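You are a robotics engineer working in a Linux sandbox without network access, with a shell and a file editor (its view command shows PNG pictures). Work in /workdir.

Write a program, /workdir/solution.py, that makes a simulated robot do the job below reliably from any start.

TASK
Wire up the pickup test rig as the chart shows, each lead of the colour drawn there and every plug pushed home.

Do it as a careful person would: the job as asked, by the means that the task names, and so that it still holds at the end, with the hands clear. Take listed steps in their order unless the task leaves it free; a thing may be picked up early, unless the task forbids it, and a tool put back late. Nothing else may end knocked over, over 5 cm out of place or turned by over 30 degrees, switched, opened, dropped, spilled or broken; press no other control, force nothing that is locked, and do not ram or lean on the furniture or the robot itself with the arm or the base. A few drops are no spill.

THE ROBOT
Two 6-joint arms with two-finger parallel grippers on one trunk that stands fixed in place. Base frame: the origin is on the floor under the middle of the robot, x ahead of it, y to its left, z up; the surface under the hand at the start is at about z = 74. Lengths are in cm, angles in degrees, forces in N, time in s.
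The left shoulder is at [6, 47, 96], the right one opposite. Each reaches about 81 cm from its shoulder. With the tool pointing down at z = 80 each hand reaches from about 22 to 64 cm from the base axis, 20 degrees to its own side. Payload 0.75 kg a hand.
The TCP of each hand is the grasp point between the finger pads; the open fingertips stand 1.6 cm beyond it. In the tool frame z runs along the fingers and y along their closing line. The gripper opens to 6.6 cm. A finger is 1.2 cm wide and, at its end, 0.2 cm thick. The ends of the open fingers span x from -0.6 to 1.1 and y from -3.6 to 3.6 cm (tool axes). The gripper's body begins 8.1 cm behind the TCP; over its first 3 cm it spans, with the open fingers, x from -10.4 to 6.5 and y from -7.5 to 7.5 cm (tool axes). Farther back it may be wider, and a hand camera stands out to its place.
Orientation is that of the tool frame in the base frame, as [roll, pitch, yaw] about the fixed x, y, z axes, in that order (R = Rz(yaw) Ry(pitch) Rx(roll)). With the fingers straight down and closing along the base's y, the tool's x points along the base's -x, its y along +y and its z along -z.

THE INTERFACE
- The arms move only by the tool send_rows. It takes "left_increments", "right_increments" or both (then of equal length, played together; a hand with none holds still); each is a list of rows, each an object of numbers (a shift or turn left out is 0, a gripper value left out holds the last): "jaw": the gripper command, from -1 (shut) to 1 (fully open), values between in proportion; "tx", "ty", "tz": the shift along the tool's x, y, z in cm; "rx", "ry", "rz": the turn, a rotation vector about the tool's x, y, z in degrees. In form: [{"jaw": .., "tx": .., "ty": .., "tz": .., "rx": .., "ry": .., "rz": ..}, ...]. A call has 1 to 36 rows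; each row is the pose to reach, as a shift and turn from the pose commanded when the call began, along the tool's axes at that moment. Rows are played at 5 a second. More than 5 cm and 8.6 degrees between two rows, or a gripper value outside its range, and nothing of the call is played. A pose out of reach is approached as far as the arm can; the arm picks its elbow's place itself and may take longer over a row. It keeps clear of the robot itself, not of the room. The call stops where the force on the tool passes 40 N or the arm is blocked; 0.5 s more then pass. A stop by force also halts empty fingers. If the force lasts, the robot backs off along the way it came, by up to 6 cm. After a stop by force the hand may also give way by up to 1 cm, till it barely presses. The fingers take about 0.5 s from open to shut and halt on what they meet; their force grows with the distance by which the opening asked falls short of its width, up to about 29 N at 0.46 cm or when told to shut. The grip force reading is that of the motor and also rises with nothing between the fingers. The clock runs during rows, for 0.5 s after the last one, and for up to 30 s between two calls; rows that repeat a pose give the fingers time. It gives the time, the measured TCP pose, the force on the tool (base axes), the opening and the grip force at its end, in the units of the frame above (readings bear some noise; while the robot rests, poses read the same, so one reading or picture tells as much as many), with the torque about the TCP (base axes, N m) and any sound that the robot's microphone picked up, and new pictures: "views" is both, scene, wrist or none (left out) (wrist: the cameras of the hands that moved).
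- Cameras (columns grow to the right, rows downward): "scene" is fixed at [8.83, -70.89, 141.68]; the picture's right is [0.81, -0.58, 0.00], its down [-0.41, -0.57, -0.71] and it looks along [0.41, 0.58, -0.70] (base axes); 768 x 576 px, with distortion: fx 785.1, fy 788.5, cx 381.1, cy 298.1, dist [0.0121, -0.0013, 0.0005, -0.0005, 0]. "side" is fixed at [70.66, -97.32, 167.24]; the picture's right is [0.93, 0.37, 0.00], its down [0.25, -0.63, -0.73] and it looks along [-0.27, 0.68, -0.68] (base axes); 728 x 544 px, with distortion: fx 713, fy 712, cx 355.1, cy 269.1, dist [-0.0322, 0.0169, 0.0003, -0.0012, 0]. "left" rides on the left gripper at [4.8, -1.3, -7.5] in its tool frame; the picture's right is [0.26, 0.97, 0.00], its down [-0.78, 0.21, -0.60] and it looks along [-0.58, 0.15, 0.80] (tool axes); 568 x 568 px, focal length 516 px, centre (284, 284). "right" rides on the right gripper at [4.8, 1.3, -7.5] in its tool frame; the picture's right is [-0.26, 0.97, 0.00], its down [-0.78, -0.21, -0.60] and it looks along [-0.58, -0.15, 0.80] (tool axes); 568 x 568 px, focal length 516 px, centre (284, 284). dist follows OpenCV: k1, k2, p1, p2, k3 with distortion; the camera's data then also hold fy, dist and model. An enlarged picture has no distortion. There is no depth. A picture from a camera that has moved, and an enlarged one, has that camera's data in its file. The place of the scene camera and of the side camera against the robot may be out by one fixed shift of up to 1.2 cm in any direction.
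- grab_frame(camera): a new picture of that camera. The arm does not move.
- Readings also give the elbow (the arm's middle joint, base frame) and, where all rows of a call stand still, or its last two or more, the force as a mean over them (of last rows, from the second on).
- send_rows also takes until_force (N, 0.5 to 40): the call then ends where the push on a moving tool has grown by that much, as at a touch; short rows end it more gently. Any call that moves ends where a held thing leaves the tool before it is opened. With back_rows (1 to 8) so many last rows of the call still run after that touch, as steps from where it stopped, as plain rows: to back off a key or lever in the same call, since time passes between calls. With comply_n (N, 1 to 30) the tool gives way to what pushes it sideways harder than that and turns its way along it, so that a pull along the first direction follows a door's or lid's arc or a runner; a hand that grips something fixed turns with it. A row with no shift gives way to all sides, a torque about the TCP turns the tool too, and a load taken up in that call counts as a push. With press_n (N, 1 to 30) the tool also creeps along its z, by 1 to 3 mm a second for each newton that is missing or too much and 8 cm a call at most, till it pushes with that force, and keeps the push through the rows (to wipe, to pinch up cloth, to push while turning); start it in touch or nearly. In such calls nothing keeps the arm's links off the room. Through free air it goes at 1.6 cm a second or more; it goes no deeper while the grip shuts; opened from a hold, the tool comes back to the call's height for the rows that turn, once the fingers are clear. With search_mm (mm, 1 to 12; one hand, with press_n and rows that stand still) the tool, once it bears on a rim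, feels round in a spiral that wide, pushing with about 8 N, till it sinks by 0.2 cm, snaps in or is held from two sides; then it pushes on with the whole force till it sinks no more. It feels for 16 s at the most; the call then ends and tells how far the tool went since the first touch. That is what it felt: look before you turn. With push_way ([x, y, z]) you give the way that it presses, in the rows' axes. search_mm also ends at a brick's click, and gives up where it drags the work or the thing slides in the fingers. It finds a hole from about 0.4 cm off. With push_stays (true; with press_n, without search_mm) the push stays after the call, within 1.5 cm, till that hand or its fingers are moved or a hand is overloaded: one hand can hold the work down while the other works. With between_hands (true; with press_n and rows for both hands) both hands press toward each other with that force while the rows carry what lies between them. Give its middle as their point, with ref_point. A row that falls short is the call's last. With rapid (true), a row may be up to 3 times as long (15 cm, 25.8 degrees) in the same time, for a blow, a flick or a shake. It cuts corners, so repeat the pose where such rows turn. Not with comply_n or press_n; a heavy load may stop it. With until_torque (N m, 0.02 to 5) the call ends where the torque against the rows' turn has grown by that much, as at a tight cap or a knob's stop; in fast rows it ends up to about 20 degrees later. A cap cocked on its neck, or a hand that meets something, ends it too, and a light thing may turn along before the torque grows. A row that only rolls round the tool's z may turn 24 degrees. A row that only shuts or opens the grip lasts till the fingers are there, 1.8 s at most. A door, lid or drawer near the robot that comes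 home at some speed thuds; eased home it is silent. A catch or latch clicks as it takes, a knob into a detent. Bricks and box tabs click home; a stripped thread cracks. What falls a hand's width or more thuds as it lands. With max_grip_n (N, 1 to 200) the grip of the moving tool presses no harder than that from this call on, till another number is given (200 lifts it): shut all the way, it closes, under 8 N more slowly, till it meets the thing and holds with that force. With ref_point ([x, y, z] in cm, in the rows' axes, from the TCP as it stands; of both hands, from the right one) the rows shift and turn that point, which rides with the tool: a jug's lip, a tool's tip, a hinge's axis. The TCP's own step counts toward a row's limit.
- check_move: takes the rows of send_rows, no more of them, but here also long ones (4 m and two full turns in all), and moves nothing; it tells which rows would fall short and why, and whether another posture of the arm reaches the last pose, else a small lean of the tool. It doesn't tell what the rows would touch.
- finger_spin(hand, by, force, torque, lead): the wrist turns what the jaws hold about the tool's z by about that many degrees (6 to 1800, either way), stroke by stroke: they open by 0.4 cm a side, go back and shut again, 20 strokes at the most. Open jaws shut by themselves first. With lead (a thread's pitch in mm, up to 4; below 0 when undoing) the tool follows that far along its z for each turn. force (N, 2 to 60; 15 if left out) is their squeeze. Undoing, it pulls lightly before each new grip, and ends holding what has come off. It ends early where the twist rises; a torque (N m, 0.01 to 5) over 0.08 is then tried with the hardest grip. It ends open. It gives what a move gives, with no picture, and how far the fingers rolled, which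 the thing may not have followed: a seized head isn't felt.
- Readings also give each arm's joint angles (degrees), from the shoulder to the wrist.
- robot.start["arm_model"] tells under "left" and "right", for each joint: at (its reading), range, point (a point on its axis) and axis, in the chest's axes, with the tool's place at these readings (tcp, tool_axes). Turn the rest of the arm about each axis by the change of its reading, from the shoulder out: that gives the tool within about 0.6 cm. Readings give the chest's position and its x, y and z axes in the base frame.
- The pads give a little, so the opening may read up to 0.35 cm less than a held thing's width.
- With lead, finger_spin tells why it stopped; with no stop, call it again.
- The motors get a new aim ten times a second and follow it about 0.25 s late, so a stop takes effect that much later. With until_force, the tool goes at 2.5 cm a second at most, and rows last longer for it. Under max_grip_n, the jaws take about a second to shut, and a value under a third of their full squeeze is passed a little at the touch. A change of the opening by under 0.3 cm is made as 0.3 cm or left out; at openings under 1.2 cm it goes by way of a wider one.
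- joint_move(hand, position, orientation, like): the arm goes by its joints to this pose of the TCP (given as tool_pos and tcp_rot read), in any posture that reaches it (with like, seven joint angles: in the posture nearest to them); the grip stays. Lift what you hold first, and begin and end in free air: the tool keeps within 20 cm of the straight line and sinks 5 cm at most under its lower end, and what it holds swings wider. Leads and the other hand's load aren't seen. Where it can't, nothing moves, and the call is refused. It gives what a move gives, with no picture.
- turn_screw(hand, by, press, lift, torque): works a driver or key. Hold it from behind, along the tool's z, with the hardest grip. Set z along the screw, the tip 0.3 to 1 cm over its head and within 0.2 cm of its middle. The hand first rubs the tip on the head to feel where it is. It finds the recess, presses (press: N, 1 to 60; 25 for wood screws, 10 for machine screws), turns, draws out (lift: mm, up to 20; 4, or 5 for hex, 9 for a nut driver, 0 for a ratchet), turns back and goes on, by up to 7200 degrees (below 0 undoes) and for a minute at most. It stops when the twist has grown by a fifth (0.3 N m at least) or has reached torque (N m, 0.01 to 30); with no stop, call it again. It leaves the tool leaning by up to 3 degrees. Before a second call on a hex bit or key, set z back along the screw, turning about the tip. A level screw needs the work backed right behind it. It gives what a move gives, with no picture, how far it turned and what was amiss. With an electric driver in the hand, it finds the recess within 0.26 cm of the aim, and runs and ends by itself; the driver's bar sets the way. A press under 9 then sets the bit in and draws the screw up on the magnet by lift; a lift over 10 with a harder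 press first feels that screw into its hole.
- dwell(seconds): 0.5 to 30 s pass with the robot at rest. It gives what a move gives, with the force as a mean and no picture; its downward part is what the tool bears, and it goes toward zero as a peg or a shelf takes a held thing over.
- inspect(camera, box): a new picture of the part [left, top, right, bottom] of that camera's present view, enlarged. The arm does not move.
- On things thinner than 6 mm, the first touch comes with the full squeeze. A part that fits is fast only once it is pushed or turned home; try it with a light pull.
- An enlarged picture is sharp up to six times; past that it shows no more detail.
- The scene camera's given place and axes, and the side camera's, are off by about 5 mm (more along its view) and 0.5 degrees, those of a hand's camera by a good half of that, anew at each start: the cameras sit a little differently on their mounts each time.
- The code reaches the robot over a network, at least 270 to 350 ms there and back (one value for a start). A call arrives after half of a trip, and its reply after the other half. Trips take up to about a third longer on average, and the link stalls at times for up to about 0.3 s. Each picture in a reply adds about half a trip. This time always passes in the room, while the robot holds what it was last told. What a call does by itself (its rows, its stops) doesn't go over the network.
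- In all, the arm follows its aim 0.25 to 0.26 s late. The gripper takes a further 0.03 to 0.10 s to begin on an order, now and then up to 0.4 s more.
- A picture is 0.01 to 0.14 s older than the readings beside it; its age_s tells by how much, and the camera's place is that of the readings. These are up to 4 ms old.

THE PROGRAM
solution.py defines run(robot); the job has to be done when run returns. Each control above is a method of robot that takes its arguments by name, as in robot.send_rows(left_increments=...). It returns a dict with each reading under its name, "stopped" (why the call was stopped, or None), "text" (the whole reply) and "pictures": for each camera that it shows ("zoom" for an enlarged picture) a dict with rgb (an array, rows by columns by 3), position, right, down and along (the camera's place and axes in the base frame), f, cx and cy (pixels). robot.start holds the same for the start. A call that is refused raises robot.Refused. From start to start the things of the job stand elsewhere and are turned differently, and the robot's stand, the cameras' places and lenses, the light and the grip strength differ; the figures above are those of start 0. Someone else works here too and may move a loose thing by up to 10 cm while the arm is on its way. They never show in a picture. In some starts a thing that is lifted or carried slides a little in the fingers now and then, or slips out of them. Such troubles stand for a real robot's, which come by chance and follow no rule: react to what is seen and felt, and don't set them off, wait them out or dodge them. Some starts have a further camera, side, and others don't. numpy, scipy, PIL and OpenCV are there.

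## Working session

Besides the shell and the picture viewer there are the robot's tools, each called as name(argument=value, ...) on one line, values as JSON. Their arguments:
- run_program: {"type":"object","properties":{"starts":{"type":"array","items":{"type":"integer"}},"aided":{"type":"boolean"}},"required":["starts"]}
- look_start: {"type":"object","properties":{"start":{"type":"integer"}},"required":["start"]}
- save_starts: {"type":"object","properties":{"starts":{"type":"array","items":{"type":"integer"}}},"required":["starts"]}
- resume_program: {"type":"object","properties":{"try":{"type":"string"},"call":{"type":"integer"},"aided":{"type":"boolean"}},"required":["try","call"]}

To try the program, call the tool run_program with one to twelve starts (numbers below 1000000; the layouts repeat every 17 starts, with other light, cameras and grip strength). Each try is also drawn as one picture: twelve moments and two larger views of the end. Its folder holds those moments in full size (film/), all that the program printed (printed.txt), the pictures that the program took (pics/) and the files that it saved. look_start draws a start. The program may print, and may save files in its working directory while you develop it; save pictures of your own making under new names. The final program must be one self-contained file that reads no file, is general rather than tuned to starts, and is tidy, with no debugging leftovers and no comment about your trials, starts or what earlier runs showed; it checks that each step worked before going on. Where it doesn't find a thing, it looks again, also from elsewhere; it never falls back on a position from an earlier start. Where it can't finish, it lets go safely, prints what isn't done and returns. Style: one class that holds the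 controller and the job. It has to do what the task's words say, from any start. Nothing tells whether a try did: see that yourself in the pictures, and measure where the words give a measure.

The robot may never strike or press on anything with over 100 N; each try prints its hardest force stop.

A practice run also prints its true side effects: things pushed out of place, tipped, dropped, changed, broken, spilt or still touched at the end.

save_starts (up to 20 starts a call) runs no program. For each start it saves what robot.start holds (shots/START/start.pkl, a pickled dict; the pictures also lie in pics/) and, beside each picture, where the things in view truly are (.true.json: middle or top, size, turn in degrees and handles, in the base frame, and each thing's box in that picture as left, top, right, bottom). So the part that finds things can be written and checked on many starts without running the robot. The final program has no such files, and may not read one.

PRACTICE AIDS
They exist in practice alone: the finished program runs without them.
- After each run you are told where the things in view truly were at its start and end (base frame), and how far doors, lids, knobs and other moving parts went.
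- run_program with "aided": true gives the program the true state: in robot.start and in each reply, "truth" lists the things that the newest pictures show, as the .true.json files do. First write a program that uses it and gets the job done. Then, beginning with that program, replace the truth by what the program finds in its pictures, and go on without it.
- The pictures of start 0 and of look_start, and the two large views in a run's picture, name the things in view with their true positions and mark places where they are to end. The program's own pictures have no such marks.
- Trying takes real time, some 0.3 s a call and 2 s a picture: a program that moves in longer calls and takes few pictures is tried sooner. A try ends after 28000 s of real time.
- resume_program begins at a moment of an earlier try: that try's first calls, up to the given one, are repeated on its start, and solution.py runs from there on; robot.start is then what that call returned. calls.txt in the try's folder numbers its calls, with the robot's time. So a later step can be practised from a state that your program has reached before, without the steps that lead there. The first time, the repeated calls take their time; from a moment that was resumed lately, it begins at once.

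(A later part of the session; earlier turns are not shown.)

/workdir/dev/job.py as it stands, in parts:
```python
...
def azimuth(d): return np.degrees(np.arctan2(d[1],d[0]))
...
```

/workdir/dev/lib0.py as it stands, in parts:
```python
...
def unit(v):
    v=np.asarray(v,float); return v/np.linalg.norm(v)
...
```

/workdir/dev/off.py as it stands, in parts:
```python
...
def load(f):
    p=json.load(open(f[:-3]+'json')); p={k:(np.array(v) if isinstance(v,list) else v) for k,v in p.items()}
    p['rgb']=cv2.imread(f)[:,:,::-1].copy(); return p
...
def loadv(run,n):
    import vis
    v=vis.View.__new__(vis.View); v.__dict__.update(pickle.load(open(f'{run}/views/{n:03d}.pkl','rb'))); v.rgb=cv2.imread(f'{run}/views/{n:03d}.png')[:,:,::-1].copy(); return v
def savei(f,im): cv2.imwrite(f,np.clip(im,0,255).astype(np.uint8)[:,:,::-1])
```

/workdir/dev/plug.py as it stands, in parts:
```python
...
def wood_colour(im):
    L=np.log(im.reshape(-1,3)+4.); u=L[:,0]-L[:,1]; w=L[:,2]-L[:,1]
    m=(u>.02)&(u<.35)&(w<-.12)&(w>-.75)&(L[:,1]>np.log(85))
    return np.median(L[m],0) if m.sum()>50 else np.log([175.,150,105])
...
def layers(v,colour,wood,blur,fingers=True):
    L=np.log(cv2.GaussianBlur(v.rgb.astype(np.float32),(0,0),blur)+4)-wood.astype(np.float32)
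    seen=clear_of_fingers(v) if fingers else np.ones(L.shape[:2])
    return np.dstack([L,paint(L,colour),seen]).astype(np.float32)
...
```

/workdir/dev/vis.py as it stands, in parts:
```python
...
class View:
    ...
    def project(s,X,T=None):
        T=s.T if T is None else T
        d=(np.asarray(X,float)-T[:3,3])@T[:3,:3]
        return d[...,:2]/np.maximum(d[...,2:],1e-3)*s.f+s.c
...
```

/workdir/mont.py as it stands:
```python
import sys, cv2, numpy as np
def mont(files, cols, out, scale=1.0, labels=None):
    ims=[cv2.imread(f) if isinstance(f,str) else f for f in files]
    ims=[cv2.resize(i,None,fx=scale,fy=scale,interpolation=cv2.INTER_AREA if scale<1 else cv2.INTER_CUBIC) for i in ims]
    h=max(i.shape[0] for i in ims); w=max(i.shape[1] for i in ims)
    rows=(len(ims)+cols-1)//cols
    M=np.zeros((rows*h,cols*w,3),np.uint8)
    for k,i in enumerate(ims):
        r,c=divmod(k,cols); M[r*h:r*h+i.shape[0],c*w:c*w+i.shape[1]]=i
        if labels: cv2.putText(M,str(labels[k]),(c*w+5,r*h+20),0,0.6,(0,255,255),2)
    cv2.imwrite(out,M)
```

```bash
cd /workdir; cut -c1-230 runs/026_start3/say.txt | grep -v '^learn'; cat sh.py; cat dev/off.py; ls runs/026_start3 runs/026_start3/shots; ls shots
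```

```text
rig [46.36 10.13] 13
skip 50 -12
skip 100 -28
== yellow pM sM left t 67.8
dump before_pM.pkl after call 19
  [([52.33, 34.94], -91, 0.62), ([48.34, 35. ], -91, 0.62)]
  pick view 16 0 []
FAIL plug gone
== blue sN pN left t 101.7
dump before_sN.pkl after call 35
  [([59.95, 31.61], -90, 0.51)]
  pick view 22 0 []
FAIL plug gone
== green sB pB right t 134.4
dump before_sB.pkl after call 50
  [([58.98, -16.02], 68, 0.58), ([55.35, -14.43], 67, 0.55)]
  pick view 28 0 [([-0.09, 0.33, 0. ], 1.0, 0.61)]
  pick view 29 0 [([0.06, 0.01, 0. ], 1.0, 0.61), ([-0.34, -1.17, 0. ], -0.99, 0.33)]
61 closed t 163.2 [58.5, -13.48, 75.4] [179.3, -39.0, 69.1] F [-4.5, -2.9, 4.9] w 1.1 33.1 q [24.6, 55.2, 0.0, 70.0, 49.4, 34.7, 99.0] None
  held [-0.09 -0. 1.47] 50.50
  hanging [31, 32] [([3.53, -4., 1.17], [-0.09, -0.04, -1. ], 0.73), ([4.08, -5.41, 1.08], [-0.14, 0.12, -0.98], 0.42)]
  cord 33 0.88 0.11
  approach sB (28.66, 81.71, 2, [45.74, 55.81, 64.81, 61.17, 30.58, -84.15])
  in hand 36 [0.06 0.04 1.59] was [-0.09 -0. 1.47] tilt 49.81 50.50 0.25 0.72
  hole [-0.07 0.12 0.19] 1.63 lean [0. 0.02 -1. ]
  ref 37 stroke err [-0.25 0.15 0.15] hole [0.37 -0.01 -0.15] 1.48
  try [0. 0.] got [-0.03 0. -0.33]
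   push 0 7 [-0.02 0.01 -0.79] [0.1, 0.2, 9.8]
   TEXT ['heard: snap']
   push 0 13 [-0.1 0. -1.4] [2.0, 2.2, 14.5]
  hanging [39, 40] [([0.45, 0.18, 0.18], [-0.09, -0.05, -0.99], 0.75)]
91 took t 241.1 [38.93, 6.87, 91.35] [176.5, 44.7, -112.1] F [-1.6, -2.9, 1.3] w 1.23 33.2 q [54.6, 34.8, 0.0, 78.2, 29.4, 26.8, -36.4] None
  approach pB (29.14, 72.15, 2, [36.86, 62.93, 50.04, 50.78, 34.3, -71.54])
  in hand 44 [0.16 0.08 1.06] was [0.17 0. 1.08] tilt 47.87 49.84 0.25 0.68
  hole [-0.08 0.2 0.27] 0.98 lean [0. 0.03 -1. ]
  ref 45 stroke err [-0.25 0.18 0.08] hole [0.21 -0.08 -0.08] 0.89
  try [0. 0.] got [-0.08 0.06 -0.34]
   push 0 7 [-0.02 -0. -0.82] [-2.5, -1.1, 9.2]
   TEXT ['heard: snap']
   push 0 13 [-0.03 0.01 -1.41] [0.7, 0.9, 13.1]
== black tO aI left t 276.7
dump before_tO.pkl after call 109
  [([31.38, 37.37], -103, 0.69), ([35.29, 36.45], -103, 0.68)]
  pick view 50 0 [([-0.09, -0.02, 0. ], 1.0, 0.63), ([0.28, 1.06, 0. ], -0.98, 0.39)]
  pick view 51 0 [([-0.02, 0.02, 0. ], 1.0, 0.6)]
120 closed t 303.4 [32.07, 42.26, 75.32] [177.3, -41.7, -99.1] F [-2.5, 0.3, 6.9] w 1.1 32.8 q [-15.8, 31.1, 0.0, 130.2, 47.0, 53.0, 23.7] None
  held [0.22 -0. 1.2 ] 47.65
  hanging [53, 54] [([3.36, 0.51, -0.73], [0., -0.07, -1. ], 0.76)]
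  cord 55 0.89 0.18
  approach tO (29.08, -69.37, 2, [33.09, 23.42, 135.53, -49.48, -35.91, 21.48])
  in hand 58 [0.27 0.1 1.25] was [0.22 -0. 1.2 ] tilt 46.37 47.65 -0.25 0.68
  hole [0.12 0.02 0.05] 0.62 lean [0. -0.02 -1. ]
  ref 59 stroke err [-0.4 -0.04 0.16] hole [0.01 -0.08 -0.16] 1.07
  try [0. 0.] got [0.02 -0.01 -0.31]
   push 0 7 [0.03 0.01 -0.73] [-3.6, 2.8, 12.2]
   push 0 13 [0.05 -0.01 -0.86] [-4.1, 2.7, 19.3]
   push 0 17 [0.06 -0. -0.93] [-7.2, 5.7, 26.0]
   push 4 14 [-0.07 0. -1.05] [-4.5, 2.8, 12.1]
   TEXT ['heard: snap']
   push -4 14 [-0.02 -0.01 -1.53] [4.5, -5.9, 15.1]
  hanging [61, 62] [([-0.42, -0.04, 0.11], [-0.08, -0.16, -0.98], 0.78)]
155 took t 389.8 [28.53, 16.84, 91.89] [-165.7, 56.8, 124.4] F [1.5, -0.9, 0.5] w 1.08 32.6 q [38.7, -3.5, 0.0, 146.0, 116.5, 31.8, -130.9] None
  approach aI (29.56, -63.71, 2, [23.99, 20.42, 143.86, -48.06, -40.08, 15.64])
  in hand 66 [0.68 0.15 1.19] was [0.57 0. 1.1 ] tilt 48.84 50.47 0.0 0.72
  hole [0.2 -0.27 0.53] 0.00 lean [0.01 -0.02 -1. ]
  ref 67 stroke err [-0.04 -0. 0.7 ] hole [-0.21 -0.03 -0.7 ] 1.17
  try [0. 0.] got [0.09 0.03 -0.49]
   push 0 7 [-0.04 -0.02 -0.9 ] [-1.3, -0.8, 11.1]
   TEXT ['heard: snap']
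   push 0 13 [-0.09 -0.01 -1.44] [1.1, -2.8, 14.7]
== black tI vO right t 425.1
dump before_tI.pkl after call 173
  [([51.63, -12.57], 137, 0.59), ([38.85, -15.41], 91, 0.55), ([24.63, -14.64], 76, 0.48)]
  pick view 72 0 [([-0.04, 0.28, 0. ], -1.0, 0.36), ([0.08, -0.87, 0. ], -0.99, 0.3)]
  pick view 73 15 [([0.23, -0.33, 0. ], -1.0, 0.57), ([0.28, -1.69, 0. ], -1.0, 0.33)]
   TEXT ['stopped in row 2 (right hand): the force on the tool passed its limit at 40 N (the readings are from after the stop); the commanded pose is now the measured one']
   TEXT ['stopped in row 2 (right hand): the force on the tool passed its limit at 40 N (the readings are from after the stop); the commanded pose is now the measured one']
184 closed t 458.2 [39.7, -10.42, 78.5] [-163.5, -40.2, -97.3] F [-1.9, -4.5, 0.5] w 0.0 25.4 q [59.1, 64.4, 0.0, 45.9, -31.0, 99.9, -26.6] None
  held [-1.11 0. 3.57] -130.46
FAIL no plug in the right hand: 0.0
== black sO vI right t 474.7
dump before_sO.pkl after call 193
  [([51.63, -12.57], 136, 0.61), ([38.88, -15.39], 91, 0.51), ([24.76, -12.99], 94, 0.49), ([24.75, -14.52], 95, 0.45)]
  pick view 79 0 [([-0.08, 0.19, 0. ], 1.0, 0.52)]
  pick view 80 0 [([0.03, 0.04, 0. ], 1.0, 0.58), ([0.17, -1.05, 0. ], -0.99, 0.34)]
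204 closed t 502.5 [38.7, -12.71, 75.35] [-179.0, -39.0, 92.0] F [-2.8, -2.9, 5.2] w 1.08 32.8 q [33.0, 38.4, 0.0, 107.9, 72.5, 35.1, 58.3] None
  held [-0.07 -0. 1.43] 50.78
  hanging [82, 83] [([3.6, -3.66, 1.92], [-0.1, -0.01, -1. ], 0.69), ([4.41, -5.6, 1.81], [-0.13, 0.07, -0.99], 0.38)]
  cord 84 0.91 0.04
  approach sO (28.59, 83.19, 2, [40.6, 48.91, 79.3, 72.37, 32.73, -101.64])
  in hand 87 [0.04 0.01 1.53] was [-0.07 -0. 1.43] tilt 52.59 50.78 0.12 0.72
  hole [-0.04 0.14 0.23] 1.87 lean [0. -0.02 -1. ]
  ref 88 stroke err [-0.09 0.09 0.19] hole [0.42 -0.03 -0.19] 1.37
  try [0. 0.] got [0.03 -0.12 -0.09]
  try [0. 0.] got [-0.01 -0.05 -0.17]
  try [0. 0.04] got [-0.05 -0.03 -0.21]
   push 0 7 [-0.05 0.01 -0.71] [1.5, 1.9, 5.3]
   push 0 13 [-0.03 -0.01 -1.02] [-6.1, -6.5, 15.7]
   TEXT ['heard: snap']
   push 0 17 [-0.04 -0.03 -1.41] [-1.1, 0.0, 18.1]
  hanging [90, 91] [([0.4, -0.02, 0.15], [-0.06, -0.07, -1. ], 0.73)]
239 took t 592.1 [38.83, 1.03, 91.42] [178.7, 44.2, -110.2] F [-2.3, -3.7, 0.2] w 1.21 33.6 q [50.7, 26.4, 0.0, 92.4, 38.4, 23.7, -50.1] None
  approach vI (28.54, 25.94, 2, [69.83, 38.93, 100.82, -90.59, 32.45, 120.74])
  in hand 95 [0.22 0.05 1.1 ] was [0.19 0. 1.08] tilt 47.90 49.62 -0.12 0.72
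  hole [0.07 -0.03 0.1 ] 1.00 lean [0.03 0.01 -1. ]
  ref 96 stroke err [-0.16 -0.24 0.08] hole [0.23 0.02 -0.08] 0.77
  try [0. 0.] got [-0.07 0.02 -0.43]
   push 0 7 [0.02 -0.02 -0.82] [-1.4, -1.7, 10.3]
   push 0 13 [0.11 -0.01 -0.96] [-5.2, -7.5, 21.4]
   push 0 17 [0.11 -0.03 -1.04] [-3.8, -7.3, 21.9]
   TEXT ['heard: snap']
   push 4 14 [-0.06 -0.04 -1.44] [-3.7, -8.5, 18.6]
== red bat aP left t 631.8
dump before_bat.pkl after call 259
  [([44.25, 31.61], -108, 0.61), ([40.41, 32.66], -107, 0.59)]
  pick view 101 0 [([0.03, -0.03, 0. ], 1.0, 0.56), ([0.42, 0.97, 0. ], -0.99, 0.31)]
  pick view 102 0 [([-0.03, -0.03, 0. ], 1.0, 0.57), ([0.6, 1.37, 0. ], -0.96, 0.31)]
270 closed t 658.2 [45.37, 36.22, 75.61] [179.9, -41.1, -103.3] F [-2.9, 1.4, 1.8] w 1.1 32.8 q [-2.7, 41.4, 0.0, 101.4, 46.5, 60.7, 41.8] None
  held [0.32 0. 1.24] 49.50
  hanging [104, 105] [([3.28, 3.38, 2.4 ], [-0.05, 0.11, -0.99], 0.74), ([3.07, 2.86, 3.16], [0.22, 0.34, -0.92], 0.32)]
  cord 106 0.88 0.15
  approach bat (29.94, -56.11, 2, [12.61, 26.55, 127.66, -64.15, -35.98, 31.24])
  in hand 109 [0.3 0.11 1.21] was [0.32 0. 1.24] tilt 48.90 49.50 -0.25 0.60
  hole [0.01 0.04 -0.03] 0.96 lean [-0. -0.02 -1. ]
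  ref 110 stroke err [-0.41 -0.15 0.1 ] hole [0.04 -0.07 -0.1 ] 1.11
  try [0. 0.] got [-0.01 0.05 -0.23]
   push 0 7 [0.02 0.02 -0.47] [-7.8, 3.0, 15.3]
   push 0 13 [-0. 0.04 -0.61] [-10.3, 2.9, 22.9]
   TEXT ['heard: snap']
   push 0 17 [-0.05 0.03 -0.98] [-7.1, 1.7, 23.5]
FAIL out of reach right [39.36 22.63 98.2 ]
filled ['sB', 'pB', 'tO', 'aI', 'sO', 'vI', 'bat'] 748.6
import sys,glob
from mont import mont
run=sys.argv[1]; run=glob.glob('runs/'+run+'*')[0] if not '/' in run else run
kind=sys.argv[2]; cols=int(sys.argv[3]); sc=float(sys.argv[4])
fs=sorted(glob.glob(f'{run}/{kind}/*.png'))
if len(sys.argv)>5:
    ns=[]
    for a in sys.argv[5].split(','):
        ns+=list(range(int(a.split('-')[0]),int(a.split('-')[-1])+1))
    fs=[f'{run}/{kind}/{n:03d}.png' for n in ns]
mont(fs,cols,'view/a.png',sc,[f[-7:-4] for f in fs])
import json,sys,glob
sys.path.insert(0,'/workdir')
from mont import mont
from lib0 import *
from scipy.optimize import least_squares
np.set_printoptions(precision=3,suppress=True,linewidth=170)
def load(f):
    p=json.load(open(f[:-3]+'json')); p={k:(np.array(v) if isinstance(v,list) else v) for k,v in p.items()}
    p['rgb']=cv2.imread(f)[:,:,::-1].copy(); return p
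def camR(p): return np.array([p['right'],p['down'],p['along']]).T
def proj(p,X):
    d=(np.asarray(X,float)-p['position'])@camR(p)
    return d[...,:2]/d[...,2:]*p['f']+[p['cx'],p['cy']]
def ray(p,uv):
    uv=np.asarray(uv,float); d=np.concatenate([(uv-[p['cx'],p['cy']])/p['f'],np.ones(uv.shape[:-1]+(1,))],-1)
    return d@camR(p).T
def hit(p,uv,z):
    d=ray(p,uv); return p['position']+d*((z-p['position'][2])/d[...,2:])
def tri(ps,uvs):
    A=np.zeros((3,3)); b=np.zeros(3)
    for p,uv in zip(ps,uvs):
        d=unit(ray(p,uv)); M=np.eye(3)-np.outer(d,d); A+=M; b+=M@p['position']
    return np.linalg.solve(A,b)
def loadv(run,n):
    import vis
    v=vis.View.__new__(vis.View); v.__dict__.update(pickle.load(open(f'{run}/views/{n:03d}.pkl','rb'))); v.rgb=cv2.imread(f'{run}/views/{n:03d}.png')[:,:,::-1].copy(); return v
def savei(f,im): cv2.imwrite(f,np.clip(im,0,255).astype(np.uint8)[:,:,::-1])
runs/026_start3:
before_bat.pkl
before_pM.pkl
before_sB.pkl
before_sN.pkl
before_sO.pkl
before_tI.pkl
before_tO.pkl
calls.txt
film
film.png
log.pkl
pics
printed.txt
say.txt
shots
solution.py
views

runs/026_start3/shots:
001.png
002.png
003.png
004.png
005.png
006.png
007.png
008.png
009.png
010.png
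011.png
012.png
013.png
014.png
0
1
10
11
12
13
14
15
16
2
3
4
5
6
7
8
9
```

```bash
cd /workdir; python3 sh.py runs/026_start3 views 3 0.9 13,14,15,16,22,72; ls shots/3 shots/3/pics; python3 -c "
import json
d=json.load(open('shots/3/pics/000_scene.true.json'))
for t in (d if isinstance(d,list) else d.get('things',d)): print(t)
" | cut -c1-300 | head -60
```

```text
shots/3:
pics
start.pkl

shots/3/pics:
000_left.json
000_left.png
000_left.true.json
000_right.json
000_right.png
000_right.true.json
000_scene.json
000_scene.png
000_scene.true.json
000_side.json
000_side.png
000_side.true.json
{'name': 'blue lead', 'centre': [58.0, 44.0, 74.3], 'corners': [[55.9, 37.0, 74.6], [59.9, 37.0, 74.6], [59.4, 49.9, 74.2], [56.7, 49.7, 74.2]], 'top_z': 74.6, 'box': [157, 393, 256, 484]}
{'name': 'blue plug', 'centre': [59.9, 34.7, 74.6], 'size': [1.2, 1.2, 5.0], 'yaw': 135.0, 'tilt': 90, 'foot_top_z': [74.0, 75.2], 'box': [217, 369, 240, 396]}
{'name': 'blue plug', 'centre': [55.9, 34.7, 74.6], 'size': [1.2, 1.2, 5.0], 'yaw': 46.0, 'tilt': 90, 'foot_top_z': [74.0, 75.2], 'box': [252, 374, 274, 402]}
{'name': 'yellow lead', 'centre': [50.4, 47.4, 74.3], 'corners': [[48.3, 40.4, 74.6], [52.3, 40.4, 74.6], [52.3, 52.9, 74.2], [49.2, 53.1, 74.2]], 'top_z': 74.6, 'box': [216, 421, 316, 525]}
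{'name': 'yellow plug', 'centre': [52.2, 38.1, 74.6], 'size': [1.2, 1.2, 5.0], 'yaw': 112.0, 'tilt': 90, 'foot_top_z': [74.0, 75.2], 'box': [273, 395, 295, 425]}
{'name': 'yellow plug', 'centre': [48.2, 38.1, 74.6], 'size': [1.2, 1.2, 5.0], 'yaw': 131.0, 'tilt': 90, 'foot_top_z': [74.0, 75.2], 'box': [312, 400, 332, 432]}
{'name': 'red lead', 'centre': [44.7, 44.2, 74.3], 'corners': [[40.9, 38.0, 74.6], [44.8, 36.9, 74.6], [47.7, 48.9, 74.2], [44.7, 49.8, 74.2]], 'top_z': 74.6, 'box': [287, 412, 396, 505]}
{'name': 'red plug', 'centre': [44.2, 34.9, 74.6], 'size': [1.2, 1.2, 4.6], 'yaw': 125.0, 'tilt': 90, 'foot_top_z': [74.0, 75.2], 'box': [356, 390, 383, 416]}
{'name': 'red plug', 'centre': [40.3, 36.0, 74.6], 'size': [1.2, 1.2, 4.6], 'yaw': 121.0, 'tilt': 90, 'foot_top_z': [74.0, 75.2], 'box': [392, 401, 417, 428]}
{'name': 'black lead', 'centre': [35.3, 49.2, 74.3], 'corners': [[31.8, 42.8, 74.6], [35.6, 41.9, 74.6], [37.7, 54.9, 74.2], [34.7, 55.1, 74.2]], 'top_z': 74.6, 'box': [380, 457, 485, 577]}
{'name': 'black plug', 'centre': [35.1, 39.7, 74.6], 'size': [1.2, 1.2, 5.0], 'yaw': 125.0, 'tilt': 90, 'foot_top_z': [74.0, 75.2], 'box': [438, 428, 462, 461]}
{'name': 'black plug', 'centre': [31.2, 40.6, 74.6], 'size': [1.2, 1.2, 5.0], 'yaw': 106.0, 'tilt': 90, 'foot_top_z': [74.0, 75.2], 'box': [479, 440, 503, 474]}
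{'name': 'green lead', 'centre': [53.3, -20.3, 74.5], 'corners': [[49.9, -25.1, 74.3], [52.3, -26.0, 74.7], [57.7, -14.6, 74.7], [54.1, -13.0, 74.6]], 'top_z': 74.8, 'box': [370, 210, 428, 235]}
{'name': 'green plug', 'centre': [58.6, -12.5, 74.6], 'size': [1.2, 1.2, 5.0], 'yaw': -35.0, 'tilt': 88, 'foot_top_z': [73.9, 75.4], 'box': [352, 228, 370, 237]}
{'name': 'green plug', 'centre': [55.0, -10.9, 74.6], 'size': [1.2, 1.2, 5.0], 'yaw': -30.0, 'tilt': 89, 'foot_top_z': [73.9, 75.3], 'box': [372, 233, 389, 245]}
{'name': 'black lead', 'centre': [52.5, -17.9, 74.4], 'corners': [[46.8, -13.2, 74.6], [53.9, -23.4, 74.4], [56.5, -22.0, 74.2], [51.0, -10.6, 74.6]], 'top_z': 74.7, 'box': [384, 215, 431, 241]}
```

View /workdir/view/a.png

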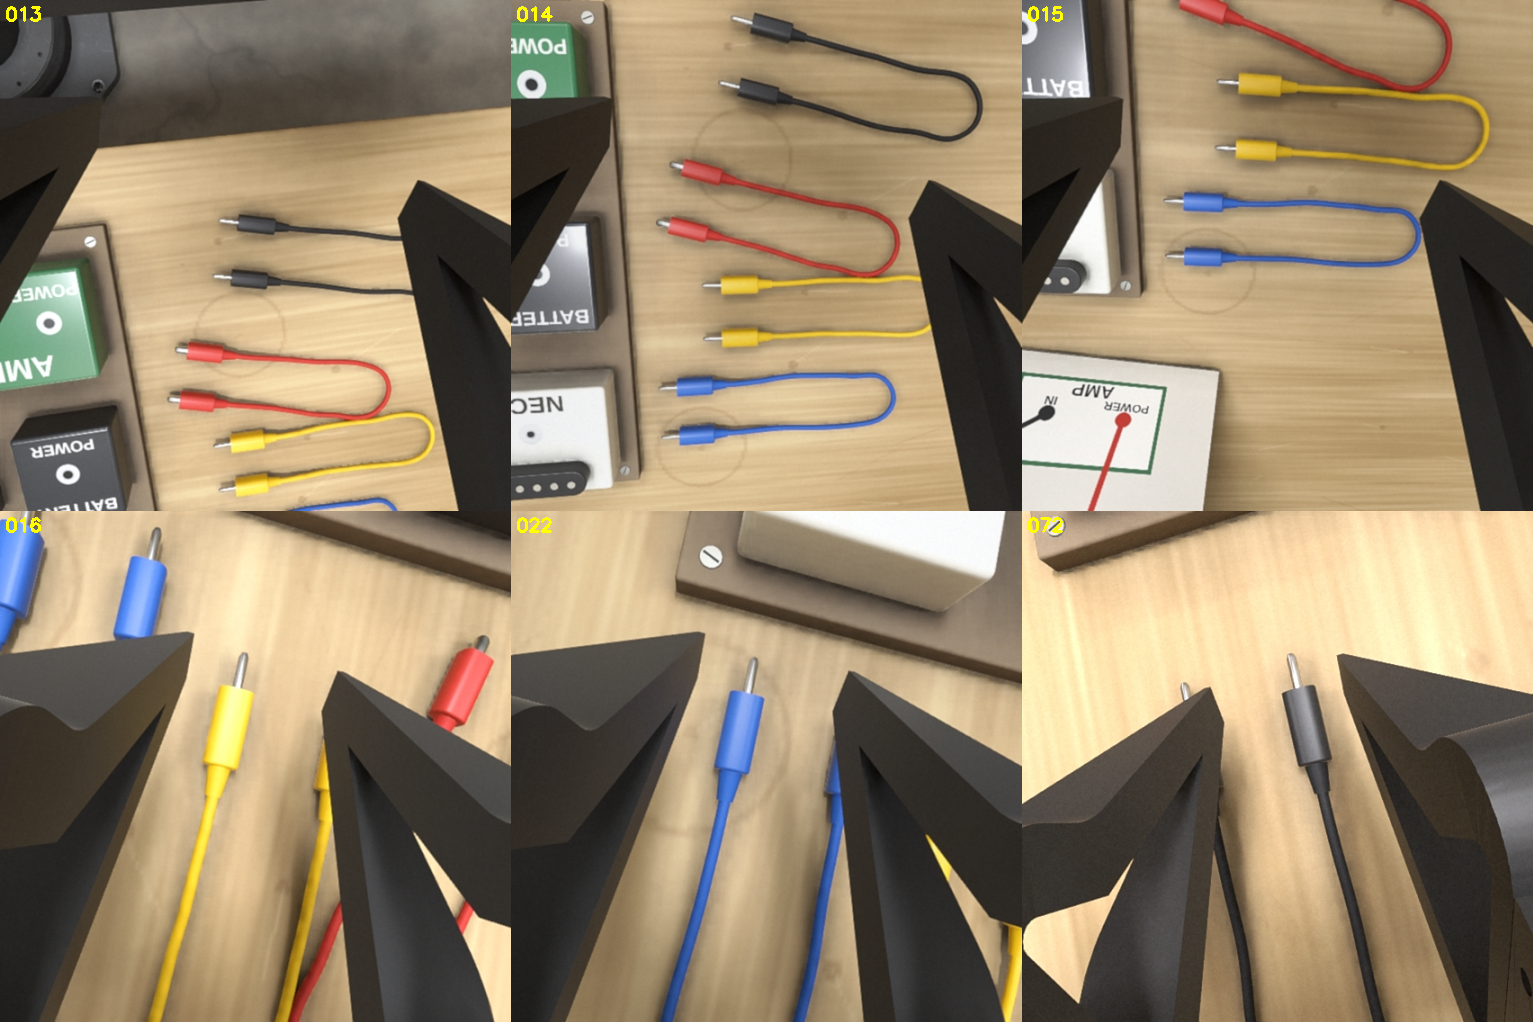

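```bash
cd /workdir/dev; cat > t1.py <<'E'
from off import *
from plug import *
run='../runs/026_start3'
st=pickle.load(open(run+'/before_sO.pkl','rb')); print(st['wood'],{h:np.exp(w) for h,w in st['wood'].items()})
ims=[]
for n,col,C in ((16,'yellow',(52.33,34.94)),(22,'blue',(59.95,31.61)),(72,'black',(38.85,-15.41))):
    v=loadv(run,n); wood=st['wood'][v.h]; L=layers(v,col,wood,1.5)
    print(n,np.exp(wood_colour(v.rgb)))
    uv=v.project(np.array([*C,74.6])); print(uv, L[int(uv[1]),int(uv[0])])
    im=np.dstack([L[...,3]*255,L[...,4]*100,L[...,4]*100]).astype(np.uint8).copy(); cv2.circle(im,tuple(uv.astype(int)),4,(0,255,0),-1); ims.append(im)
savei('../view/a.png',np.hstack(ims))
E
python3 t1.py
```

```text
{'left': array([5.22 , 5.081, 4.804]), 'right': array([5.451, 5.298, 5.037])} {'left': array([185., 161., 122.]), 'right': array([233., 200., 154.])}
16 [220. 193. 152.]
[252.614 243.191] [0.335 0.474 0.336 0.    1.   ]
22 [187. 165. 130.]
[254.583 248.903] [-0.294  0.06   0.703  0.071  1.   ]
72 [255. 220. 171.]
[318.306 248.29 ] [-0.415 -0.266  0.02   0.22   1.   ]
```

View /workdir/view/a.png

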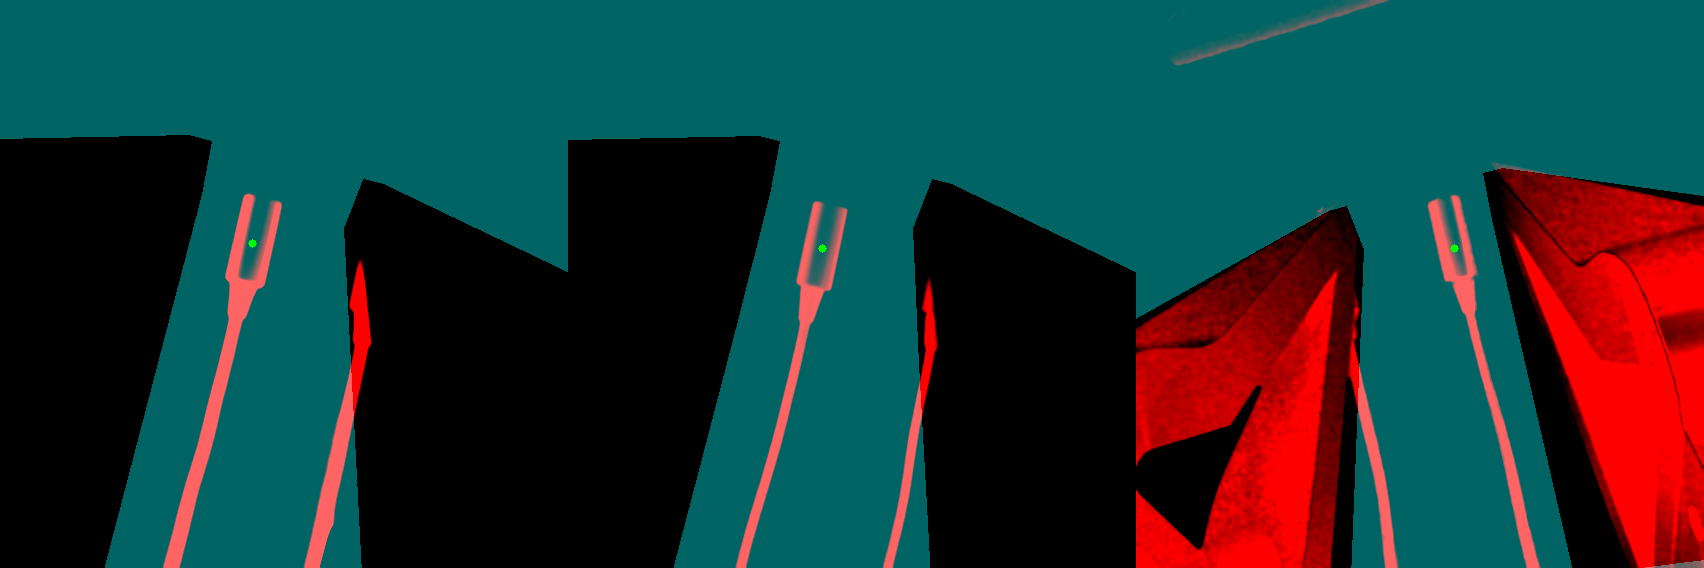

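```bash
cd /workdir/dev; cat > t2.py <<'E'
from off import *
from job import *
def truth(n):
    out={}
    for cam in ('scene','side','left','right'):
        try: d=json.load(open(f'../shots/{n}/pics/000_{cam}.true.json'))
        except: continue
        for t in (d if isinstance(d,list) else d['things']): out[(t['name'],tuple(t.get('centre',t.get('top',()))))]=t
    return list(out.values())
def layout(n):
    T=truth(n); leads=[t for t in T if t['name'].endswith('lead')]; plugs=[t for t in T if t['name'].endswith('plug')]; out=[]
    for l in leads:
        c=np.array(l['centre']); K=np.array(l['corners']); col=l['name'].split()[0]
        ps=sorted([p for p in plugs if p['name'].startswith(col)],key=lambda p:np.linalg.norm(K-p['centre'],axis=1).min())[:2]
        P=np.array([p['centre'] for p in ps]); A=unit((P.mean(0)-c)*[1,1,0]); out.append((col,P,A))
    return out,T
if __name__=='__main__':
  for n in range(17):
    L,T=layout(n)
    if n==0: print([t['name'] for t in T if not t['name'].endswith(('lead','plug'))])
    rig=[t for t in T if 'rig' in t['name']]
    print(n,rig[0].get('centre') if rig else None,' '.join(f"{c[:3]}({P[0,0]:.0f},{P[0,1]:.0f}|{P[-1,0]:.0f},{P[-1,1]:.0f}|{azimuth(A):.0f})" for c,P,A in L))
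E
python3 t2.py; cd ..; grep -n -A12 '== black tO' runs/026_start0/say.txt | cut -c1-260; cat dev/../runs/026_start0/printed.txt | tail -5
```

```text
[]
0 None blu(53,17|57,16|-95) yel(48,18|44,19|-111) red(34,18|38,17|-100) bla(23,16|27,16|-88) gre(52,-34|55,-31|125) bla(27,16|23,16|109)
1 None blu(56,22|52,23|-108) yel(48,22|44,22|-76) red(40,26|36,27|-104) bla(28,24|24,24|-93) gre(53,-25|49,-25|96) bla(28,24|24,24|103)
2 None blu(72,23|68,22|-84) yel(52,24|57,23|-97) red(50,21|46,21|-94) bla(33,22|37,22|-86) gre(58,-28|62,-28|98) bla(37,22|33,22|105)
3 None blu(60,35|56,35|-91) yel(52,38|48,38|-91) red(44,35|40,36|-106) bla(35,40|31,41|-103) gre(55,-11|59,-12|68) bla(35,40|31,41|108)
4 None blu(51,30|55,30|-94) yel(48,28|44,28|-83) red(38,25|34,25|-83) bla(28,25|24,24|-81) gre(53,-19|49,-20|102) bla(28,25|24,24|112)
5 None blu(66,26|62,26|-103) yel(59,20|55,20|-87) red(46,26|50,25|-106) bla(38,25|42,26|-79) gre(63,-27|59,-27|88) bla(38,25|42,26|99)
6 None blu(58,33|62,35|-65) yel(54,32|50,32|-92) red(42,32|46,30|-106) bla(33,32|29,32|-88) gre(61,-15|58,-17|119) bla(33,32|29,32|109)
7 None blu(70,34|66,34|-84) yel(55,30|59,32|-74) red(47,34|51,33|-109) bla(41,37|38,36|-64) gre(68,-13|64,-14|103) bla(38,36|41,37|110)
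8 None blu(56,23|52,24|-103) yel(47,25|43,25|-92) red(39,22|35,21|-85) bla(29,24|25,24|-81) gre(52,-26|55,-23|124) bla(29,24|25,24|108)
9 None blu(67,21|63,21|-88) yel(54,26|58,25|-100) red(48,24|44,24|-82) bla(37,20|33,20|-89) gre(60,-31|56,-31|107) bla(37,20|33,20|106)
10 None blu(62,31|63,30|-106) yel(52,26|49,27|-113) red(44,28|40,28|-100) bla(34,29|30,30|-102) gre(60,-23|56,-22|86) bla(34,29|30,30|105)
11 None blu(68,21|65,23|-125) yel(60,26|56,25|-81) red(48,24|51,25|-73) bla(39,22|35,23|-105) gre(63,-28|59,-30|118) bla(39,22|35,23|106)
12 None blu(67,34|70,32|-121) yel(59,33|55,35|-118) red(46,35|50,36|-81) bla(34,35|38,36|-83) gre(59,-20|63,-20|79) bla(38,36|34,35|104)
13 None blu(58,29|62,28|-105) yel(50,25|54,25|-89) red(46,31|42,30|-71) bla(31,28|35,28|-99) gre(57,-22|53,-22|92) bla(35,28|31,28|105)
14 None blu(59,20|55,21|-104) yel(47,25|43,24|-89) red(39,26|35,26|-75) bla(28,25|31,25|-93) gre(54,-29|50,-29|88) bla(28,25|31,25|96)
15 None blu(69,33|65,31|-68) yel(57,32|53,32|-86) red(45,32|48,32|-97) bla(38,33|34,33|-94) gre(65,-17|61,-16|80) bla(38,33|34,33|102)
16 None blu(63,28|59,29|-107) yel(54,26|50,26|-92) red(46,26|42,26|-93) bla(30,30|34,30|-82) gre(53,-27|56,-28|70) bla(34,30|30,30|102)
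76:== black tO aI left t 405.3
77-dump before_tO.pkl after call 160
78-  [([22.07, 16.56], -88, 0.72), ([26.05, 16.76], -88, 0.68), ([18.47, 14.18], -71, 0.5)]
79-  pick view 69 0 [([-0.08, -0.07, 0. ], 1.0, 0.69), ([0.06, 1.42, 0. ], 0.97, 0.43)]
80-  pick view 70 0 [([0., 0.02, 0. ], 1.0, 0.68), ([0.14, 1.3, 0. ], 0.96, 0.4)]
81-171 closed t 434.2 [23.91, 16.96, 79.12] [177.5, -42.4, -82.3] F [-2.7, 3.5, 8.0] w 0.0 22.8 q [44.3, 18.4, 0.0, 144.9, 121.0, 31.7, 24.1] None
82-  held [-2.06 -0. 3.37] 49.43
83-FAIL no plug in the left hand: 0.0
84-== black tI vO right t 449.7
85-dump before_tI.pkl after call 180
86-  [([43.33, -32.39], 104, 0.71), ([39.46, -33.35], 104, 0.7), ([25.46, -30.48], 123, 0.69), ([28.79, -28.29], 124, 0.69)]
87-  pick view 76 0 [([-0.03, -0.03, 0. ], 1.0, 0.57)]
88-  pick view 77 0 [([0., -0.02, 0. ], 1.0, 0.58)]
           ~~~~~~~~~~~~^^
Refused: row 1 steps farther than a row can; nothing moved
```

```bash
cd /workdir; ls runs/026_start0/shots runs/026_start0/film; grep -n 'FAIL\|==' runs/026_start0/say.txt | cut -c1-100; python3 sh.py runs/026_start0 shots 3 1 5-10; sed -n 165,175p runs/026_start0/calls.txt | cut -c1-200
```

```text
runs/026_start0/film:
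00_0s.png
01_24s.png
02_70s.png
03_101s.png
04_129s.png
05_167s.png
06_236s.png
07_298s.png
08_371s.png
09_467s.png
10_646s.png
11_733s.png

runs/026_start0/shots:
001.png
002.png
003.png
004.png
005.png
006.png
007.png
008.png
009.png
010.png
011.png
14:== yellow pM sM left t 77.5
42:== blue sN pN left t 223.7
47:FAIL plug gone
48:== green sB pB right t 263.9
76:== black tO aI left t 405.3
83:FAIL no plug in the left hand: 0.0
84:== black tI vO right t 449.7
113:== black sO vI right t 596.0
165 425.9 s grab_frame
166 428.1 s send_rows
167 428.5 s grab_frame
168 430.2 s send_rows
169 431.3 s send_rows
170 432.4 s send_rows
171 434.2 s send_rows
172 434.6 s grab_frame
173 435.2 s grab_frame
174 435.8 s inspect
175 437.7 s send_rows
```

View /workdir/view/a.png

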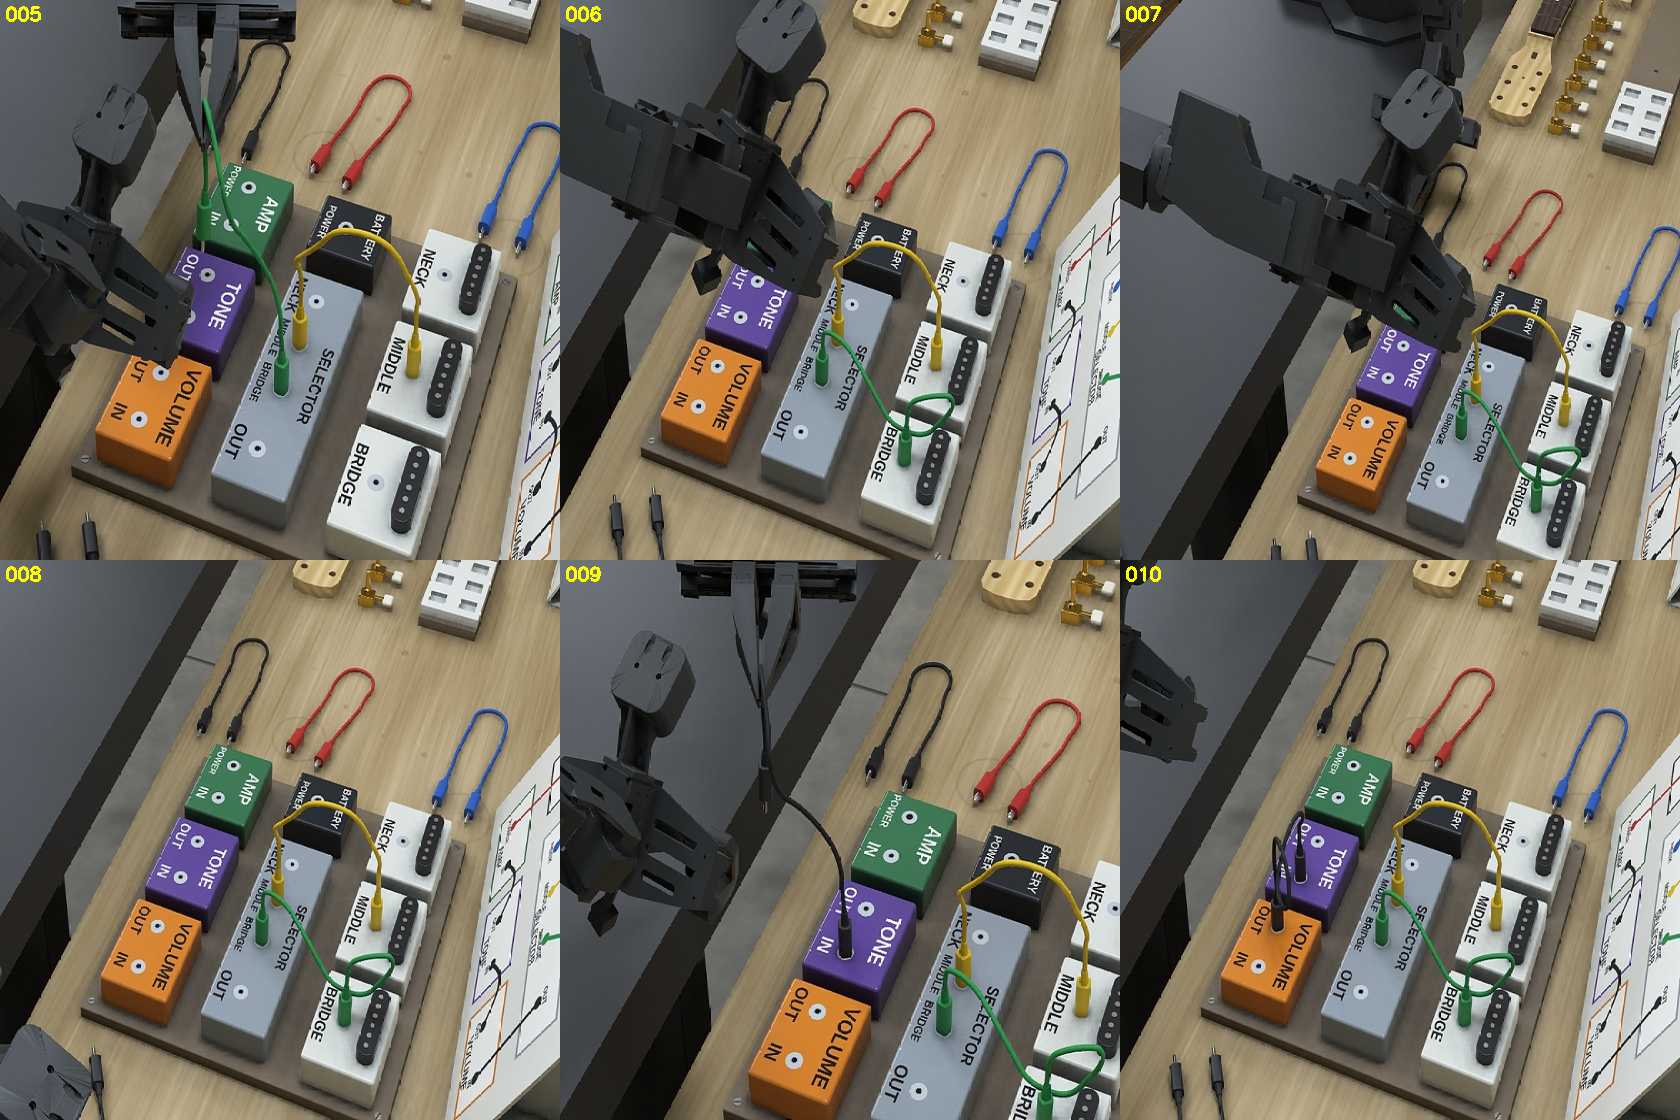

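```bash
cd /workdir/dev; cat > t3.py <<'E'
from off import *
from job import *
log=pickle.load(open('../runs/026_start0/log.pkl','rb'))
for i in range(163,173):
    n,k,o=log[i]
    if n=='send_rows': print(i,o['left_tool_pos'],o['left_tcp_rot'],o['left_joint angles'],o['left_contact_force'],o['left_ft_torque'],o['left_elbow'],{a:round(b,2) for a,b in k['left_increments'][-1].items()})
st=pickle.load(open('../runs/026_start0/before_tO.pkl','rb')); print(st['cal'])
E
python3 t3.py; cd ..; python3 sh.py runs/026_start0 views 3 0.9 69-71
```

```text
163 [44.14, 21.77, 97.41] [-176.7, -15.8, 151.4] [31.7, 32.4, 0.0, 60.5, 4.3, 102.7, 3.9] [-7.1, 4.4, -1.5] [0.07, 0.16, 0.0] [24.01, 35.88, 118.11] {'tx': -6.98, 'ty': 6.33, 'tz': -2.16, 'rx': 3.2, 'ry': -11.1, 'rz': -7.06, 'jaw': 1.0}
164 [23.7, 17.18, 81.86] [177.1, -41.5, -81.9] [44.6, 11.1, 0.0, 145.3, 109.4, 27.9, 37.8] [-1.8, 2.5, 2.3] [0.09, -0.04, 0.0] [14.3, 38.81, 124.3] {'tx': 11.28, 'ty': -12.86, 'tz': 20.02, 'rx': 56.4, 'ry': 14.73, 'rz': -110.83, 'jaw': -0.09}
166 [23.75, 17.1, 79.1] [177.4, -42.0, -82.7] [44.3, 18.2, 0.0, 145.0, 120.0, 31.5, 24.7] [-2.8, 4.7, 9.1] [0.35, 0.25, -0.16] [16.8, 36.51, 122.6] {'tx': -2.06, 'ty': -0.11, 'tz': 2.51, 'rx': 0.07, 'ry': 0.57, 'rz': 1.39, 'jaw': -0.09}
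168 [23.78, 17.06, 79.09] [177.3, -42.2, -82.6] [44.3, 18.3, 0.0, 145.0, 120.2, 31.6, 24.6] [-3.5, 4.4, 9.5] [0.39, 0.21, -0.07] [16.8, 36.51, 122.6] {'tx': -0.97, 'ty': -0.69, 'tz': 1.36, 'rx': -0.43, 'ry': -1.35, 'rz': -1.27}
169 [23.77, 17.02, 79.09] [177.3, -42.2, -82.6] [44.3, 18.3, 0.0, 145.0, 120.2, 31.6, 24.6] [-3.2, 5.0, 9.9] [0.38, 0.28, -0.08] [16.8, 36.51, 122.6] {'tx': -1.01, 'ty': -0.68, 'tz': 1.32, 'rx': -0.42, 'ry': -1.37, 'rz': -1.31}
170 [23.77, 17.01, 79.09] [177.3, -42.2, -82.7] [44.3, 18.3, 0.0, 144.9, 120.2, 31.6, 24.6] [-4.0, 4.9, 8.9] [0.39, 0.2, -0.05] [16.8, 36.51, 122.6] {'tx': -1.82, 'ty': -0.75, 'tz': 2.22, 'rx': -1.06, 'ry': -2.47, 'rz': -2.0}
171 [23.91, 16.96, 79.12] [177.5, -42.4, -82.3] [44.3, 18.4, 0.0, 144.9, 121.0, 31.7, 24.1] [-2.7, 3.5, 8.0] [0.32, 0.26, -0.12] [16.81, 36.4, 122.6] {'tx': 0.0, 'ty': 0.0, 'tz': 0.0, 'rx': 0.0, 'ry': 0.0, 'rz': 0.0, 'jaw': -1.0}
{'left': array([ 0.387,  0.216, -0.083, -3.137, -0.968, -0.649,  0.175,  0.039,  0.053, -0.324, -0.202,  0.432,  0.1  , -0.1  , -0.478, -1.3  , -0.321, -0.129]), 'right': array([-0.011,  0.01 , -0.042,  0.165,  0.696,  2.009,  0.14 , -0.089, -0.028, -0.269, -0.189,  0.384, -0.138, -0.102, -0.109, -0.407,  0.103,  0.017])}
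```

View /workdir/view/a.png

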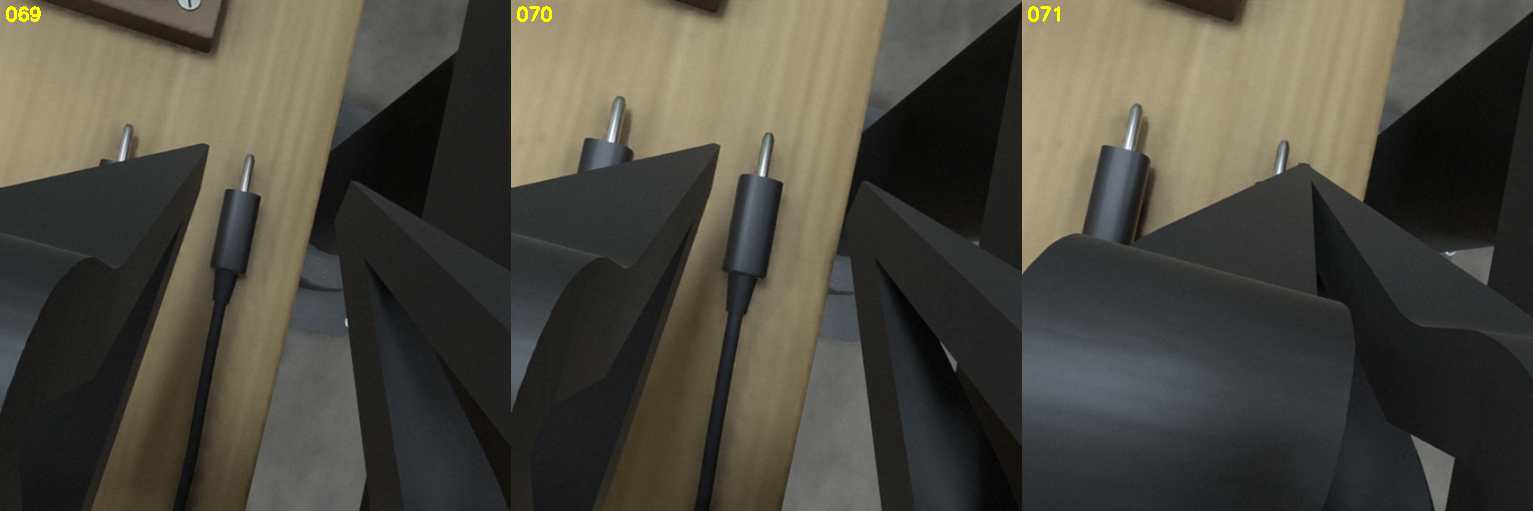

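```bash
cd /workdir; python3 -c "
from mont import mont
mont(['shots/0/pics/000_scene.png','shots/0/pics/000_side.png'],2,'view/a.png',1.2,['scene','side'])
"; python3 -c "
import pickle
s=pickle.load(open('shots/0/start.pkl','rb')); print(s.keys()); print(s['text'][:1500])"
```

```text
dict_keys(['stopped', 'text', 'time', 'left_tool_pos', 'left_tcp_rot', 'left_contact_force', 'left_ft_torque', 'left_gripper_width', 'left_grip_force', 'left_joint angles', 'left_elbow', 'right_tool_pos', 'right_tcp_rot', 'right_contact_force', 'right_ft_torque', 'right_gripper_width', 'right_grip_force', 'right_joint angles', 'right_elbow', 'chest position', 'chest axes', 'pictures', 'arm_model'])
time: 0.0
left_tool_pos: [34.87, 5.02, 102.2]
left_tcp_rot: [179.1, -0.6, 179.8]
left_contact_force: [-0.8, 0.4, 0.7]
left_ft_torque: [0.01, -0.02, 0.03]
left_gripper_width: 6.6
left_grip_force: 0.1
left_joint angles: [55.5, 33.9, 0.0, 47.2, 0.0, 99.9, 55.2]
left_elbow: [18.29, 29.12, 117.61]
right_tool_pos: [34.57, -23.49, 108.53]
right_tcp_rot: [-179.5, -0.6, -179.8]
right_contact_force: [0.5, -0.4, -0.3]
right_ft_torque: [0.0, 0.03, 0.01]
right_gripper_width: 6.6
right_grip_force: 0.1
right_joint angles: [39.4, 2.7, 0.0, 81.9, 0.0, 96.2, 39.2]
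right_elbow: [11.7, -42.31, 125.69]
chest position: [-0.01, 0.0, 96.0]
chest axes: [[1.0, 0.0004, 0.0], [-0.0004, 1.0, 0.0], [0.0, 0.0, 1.0]]
```

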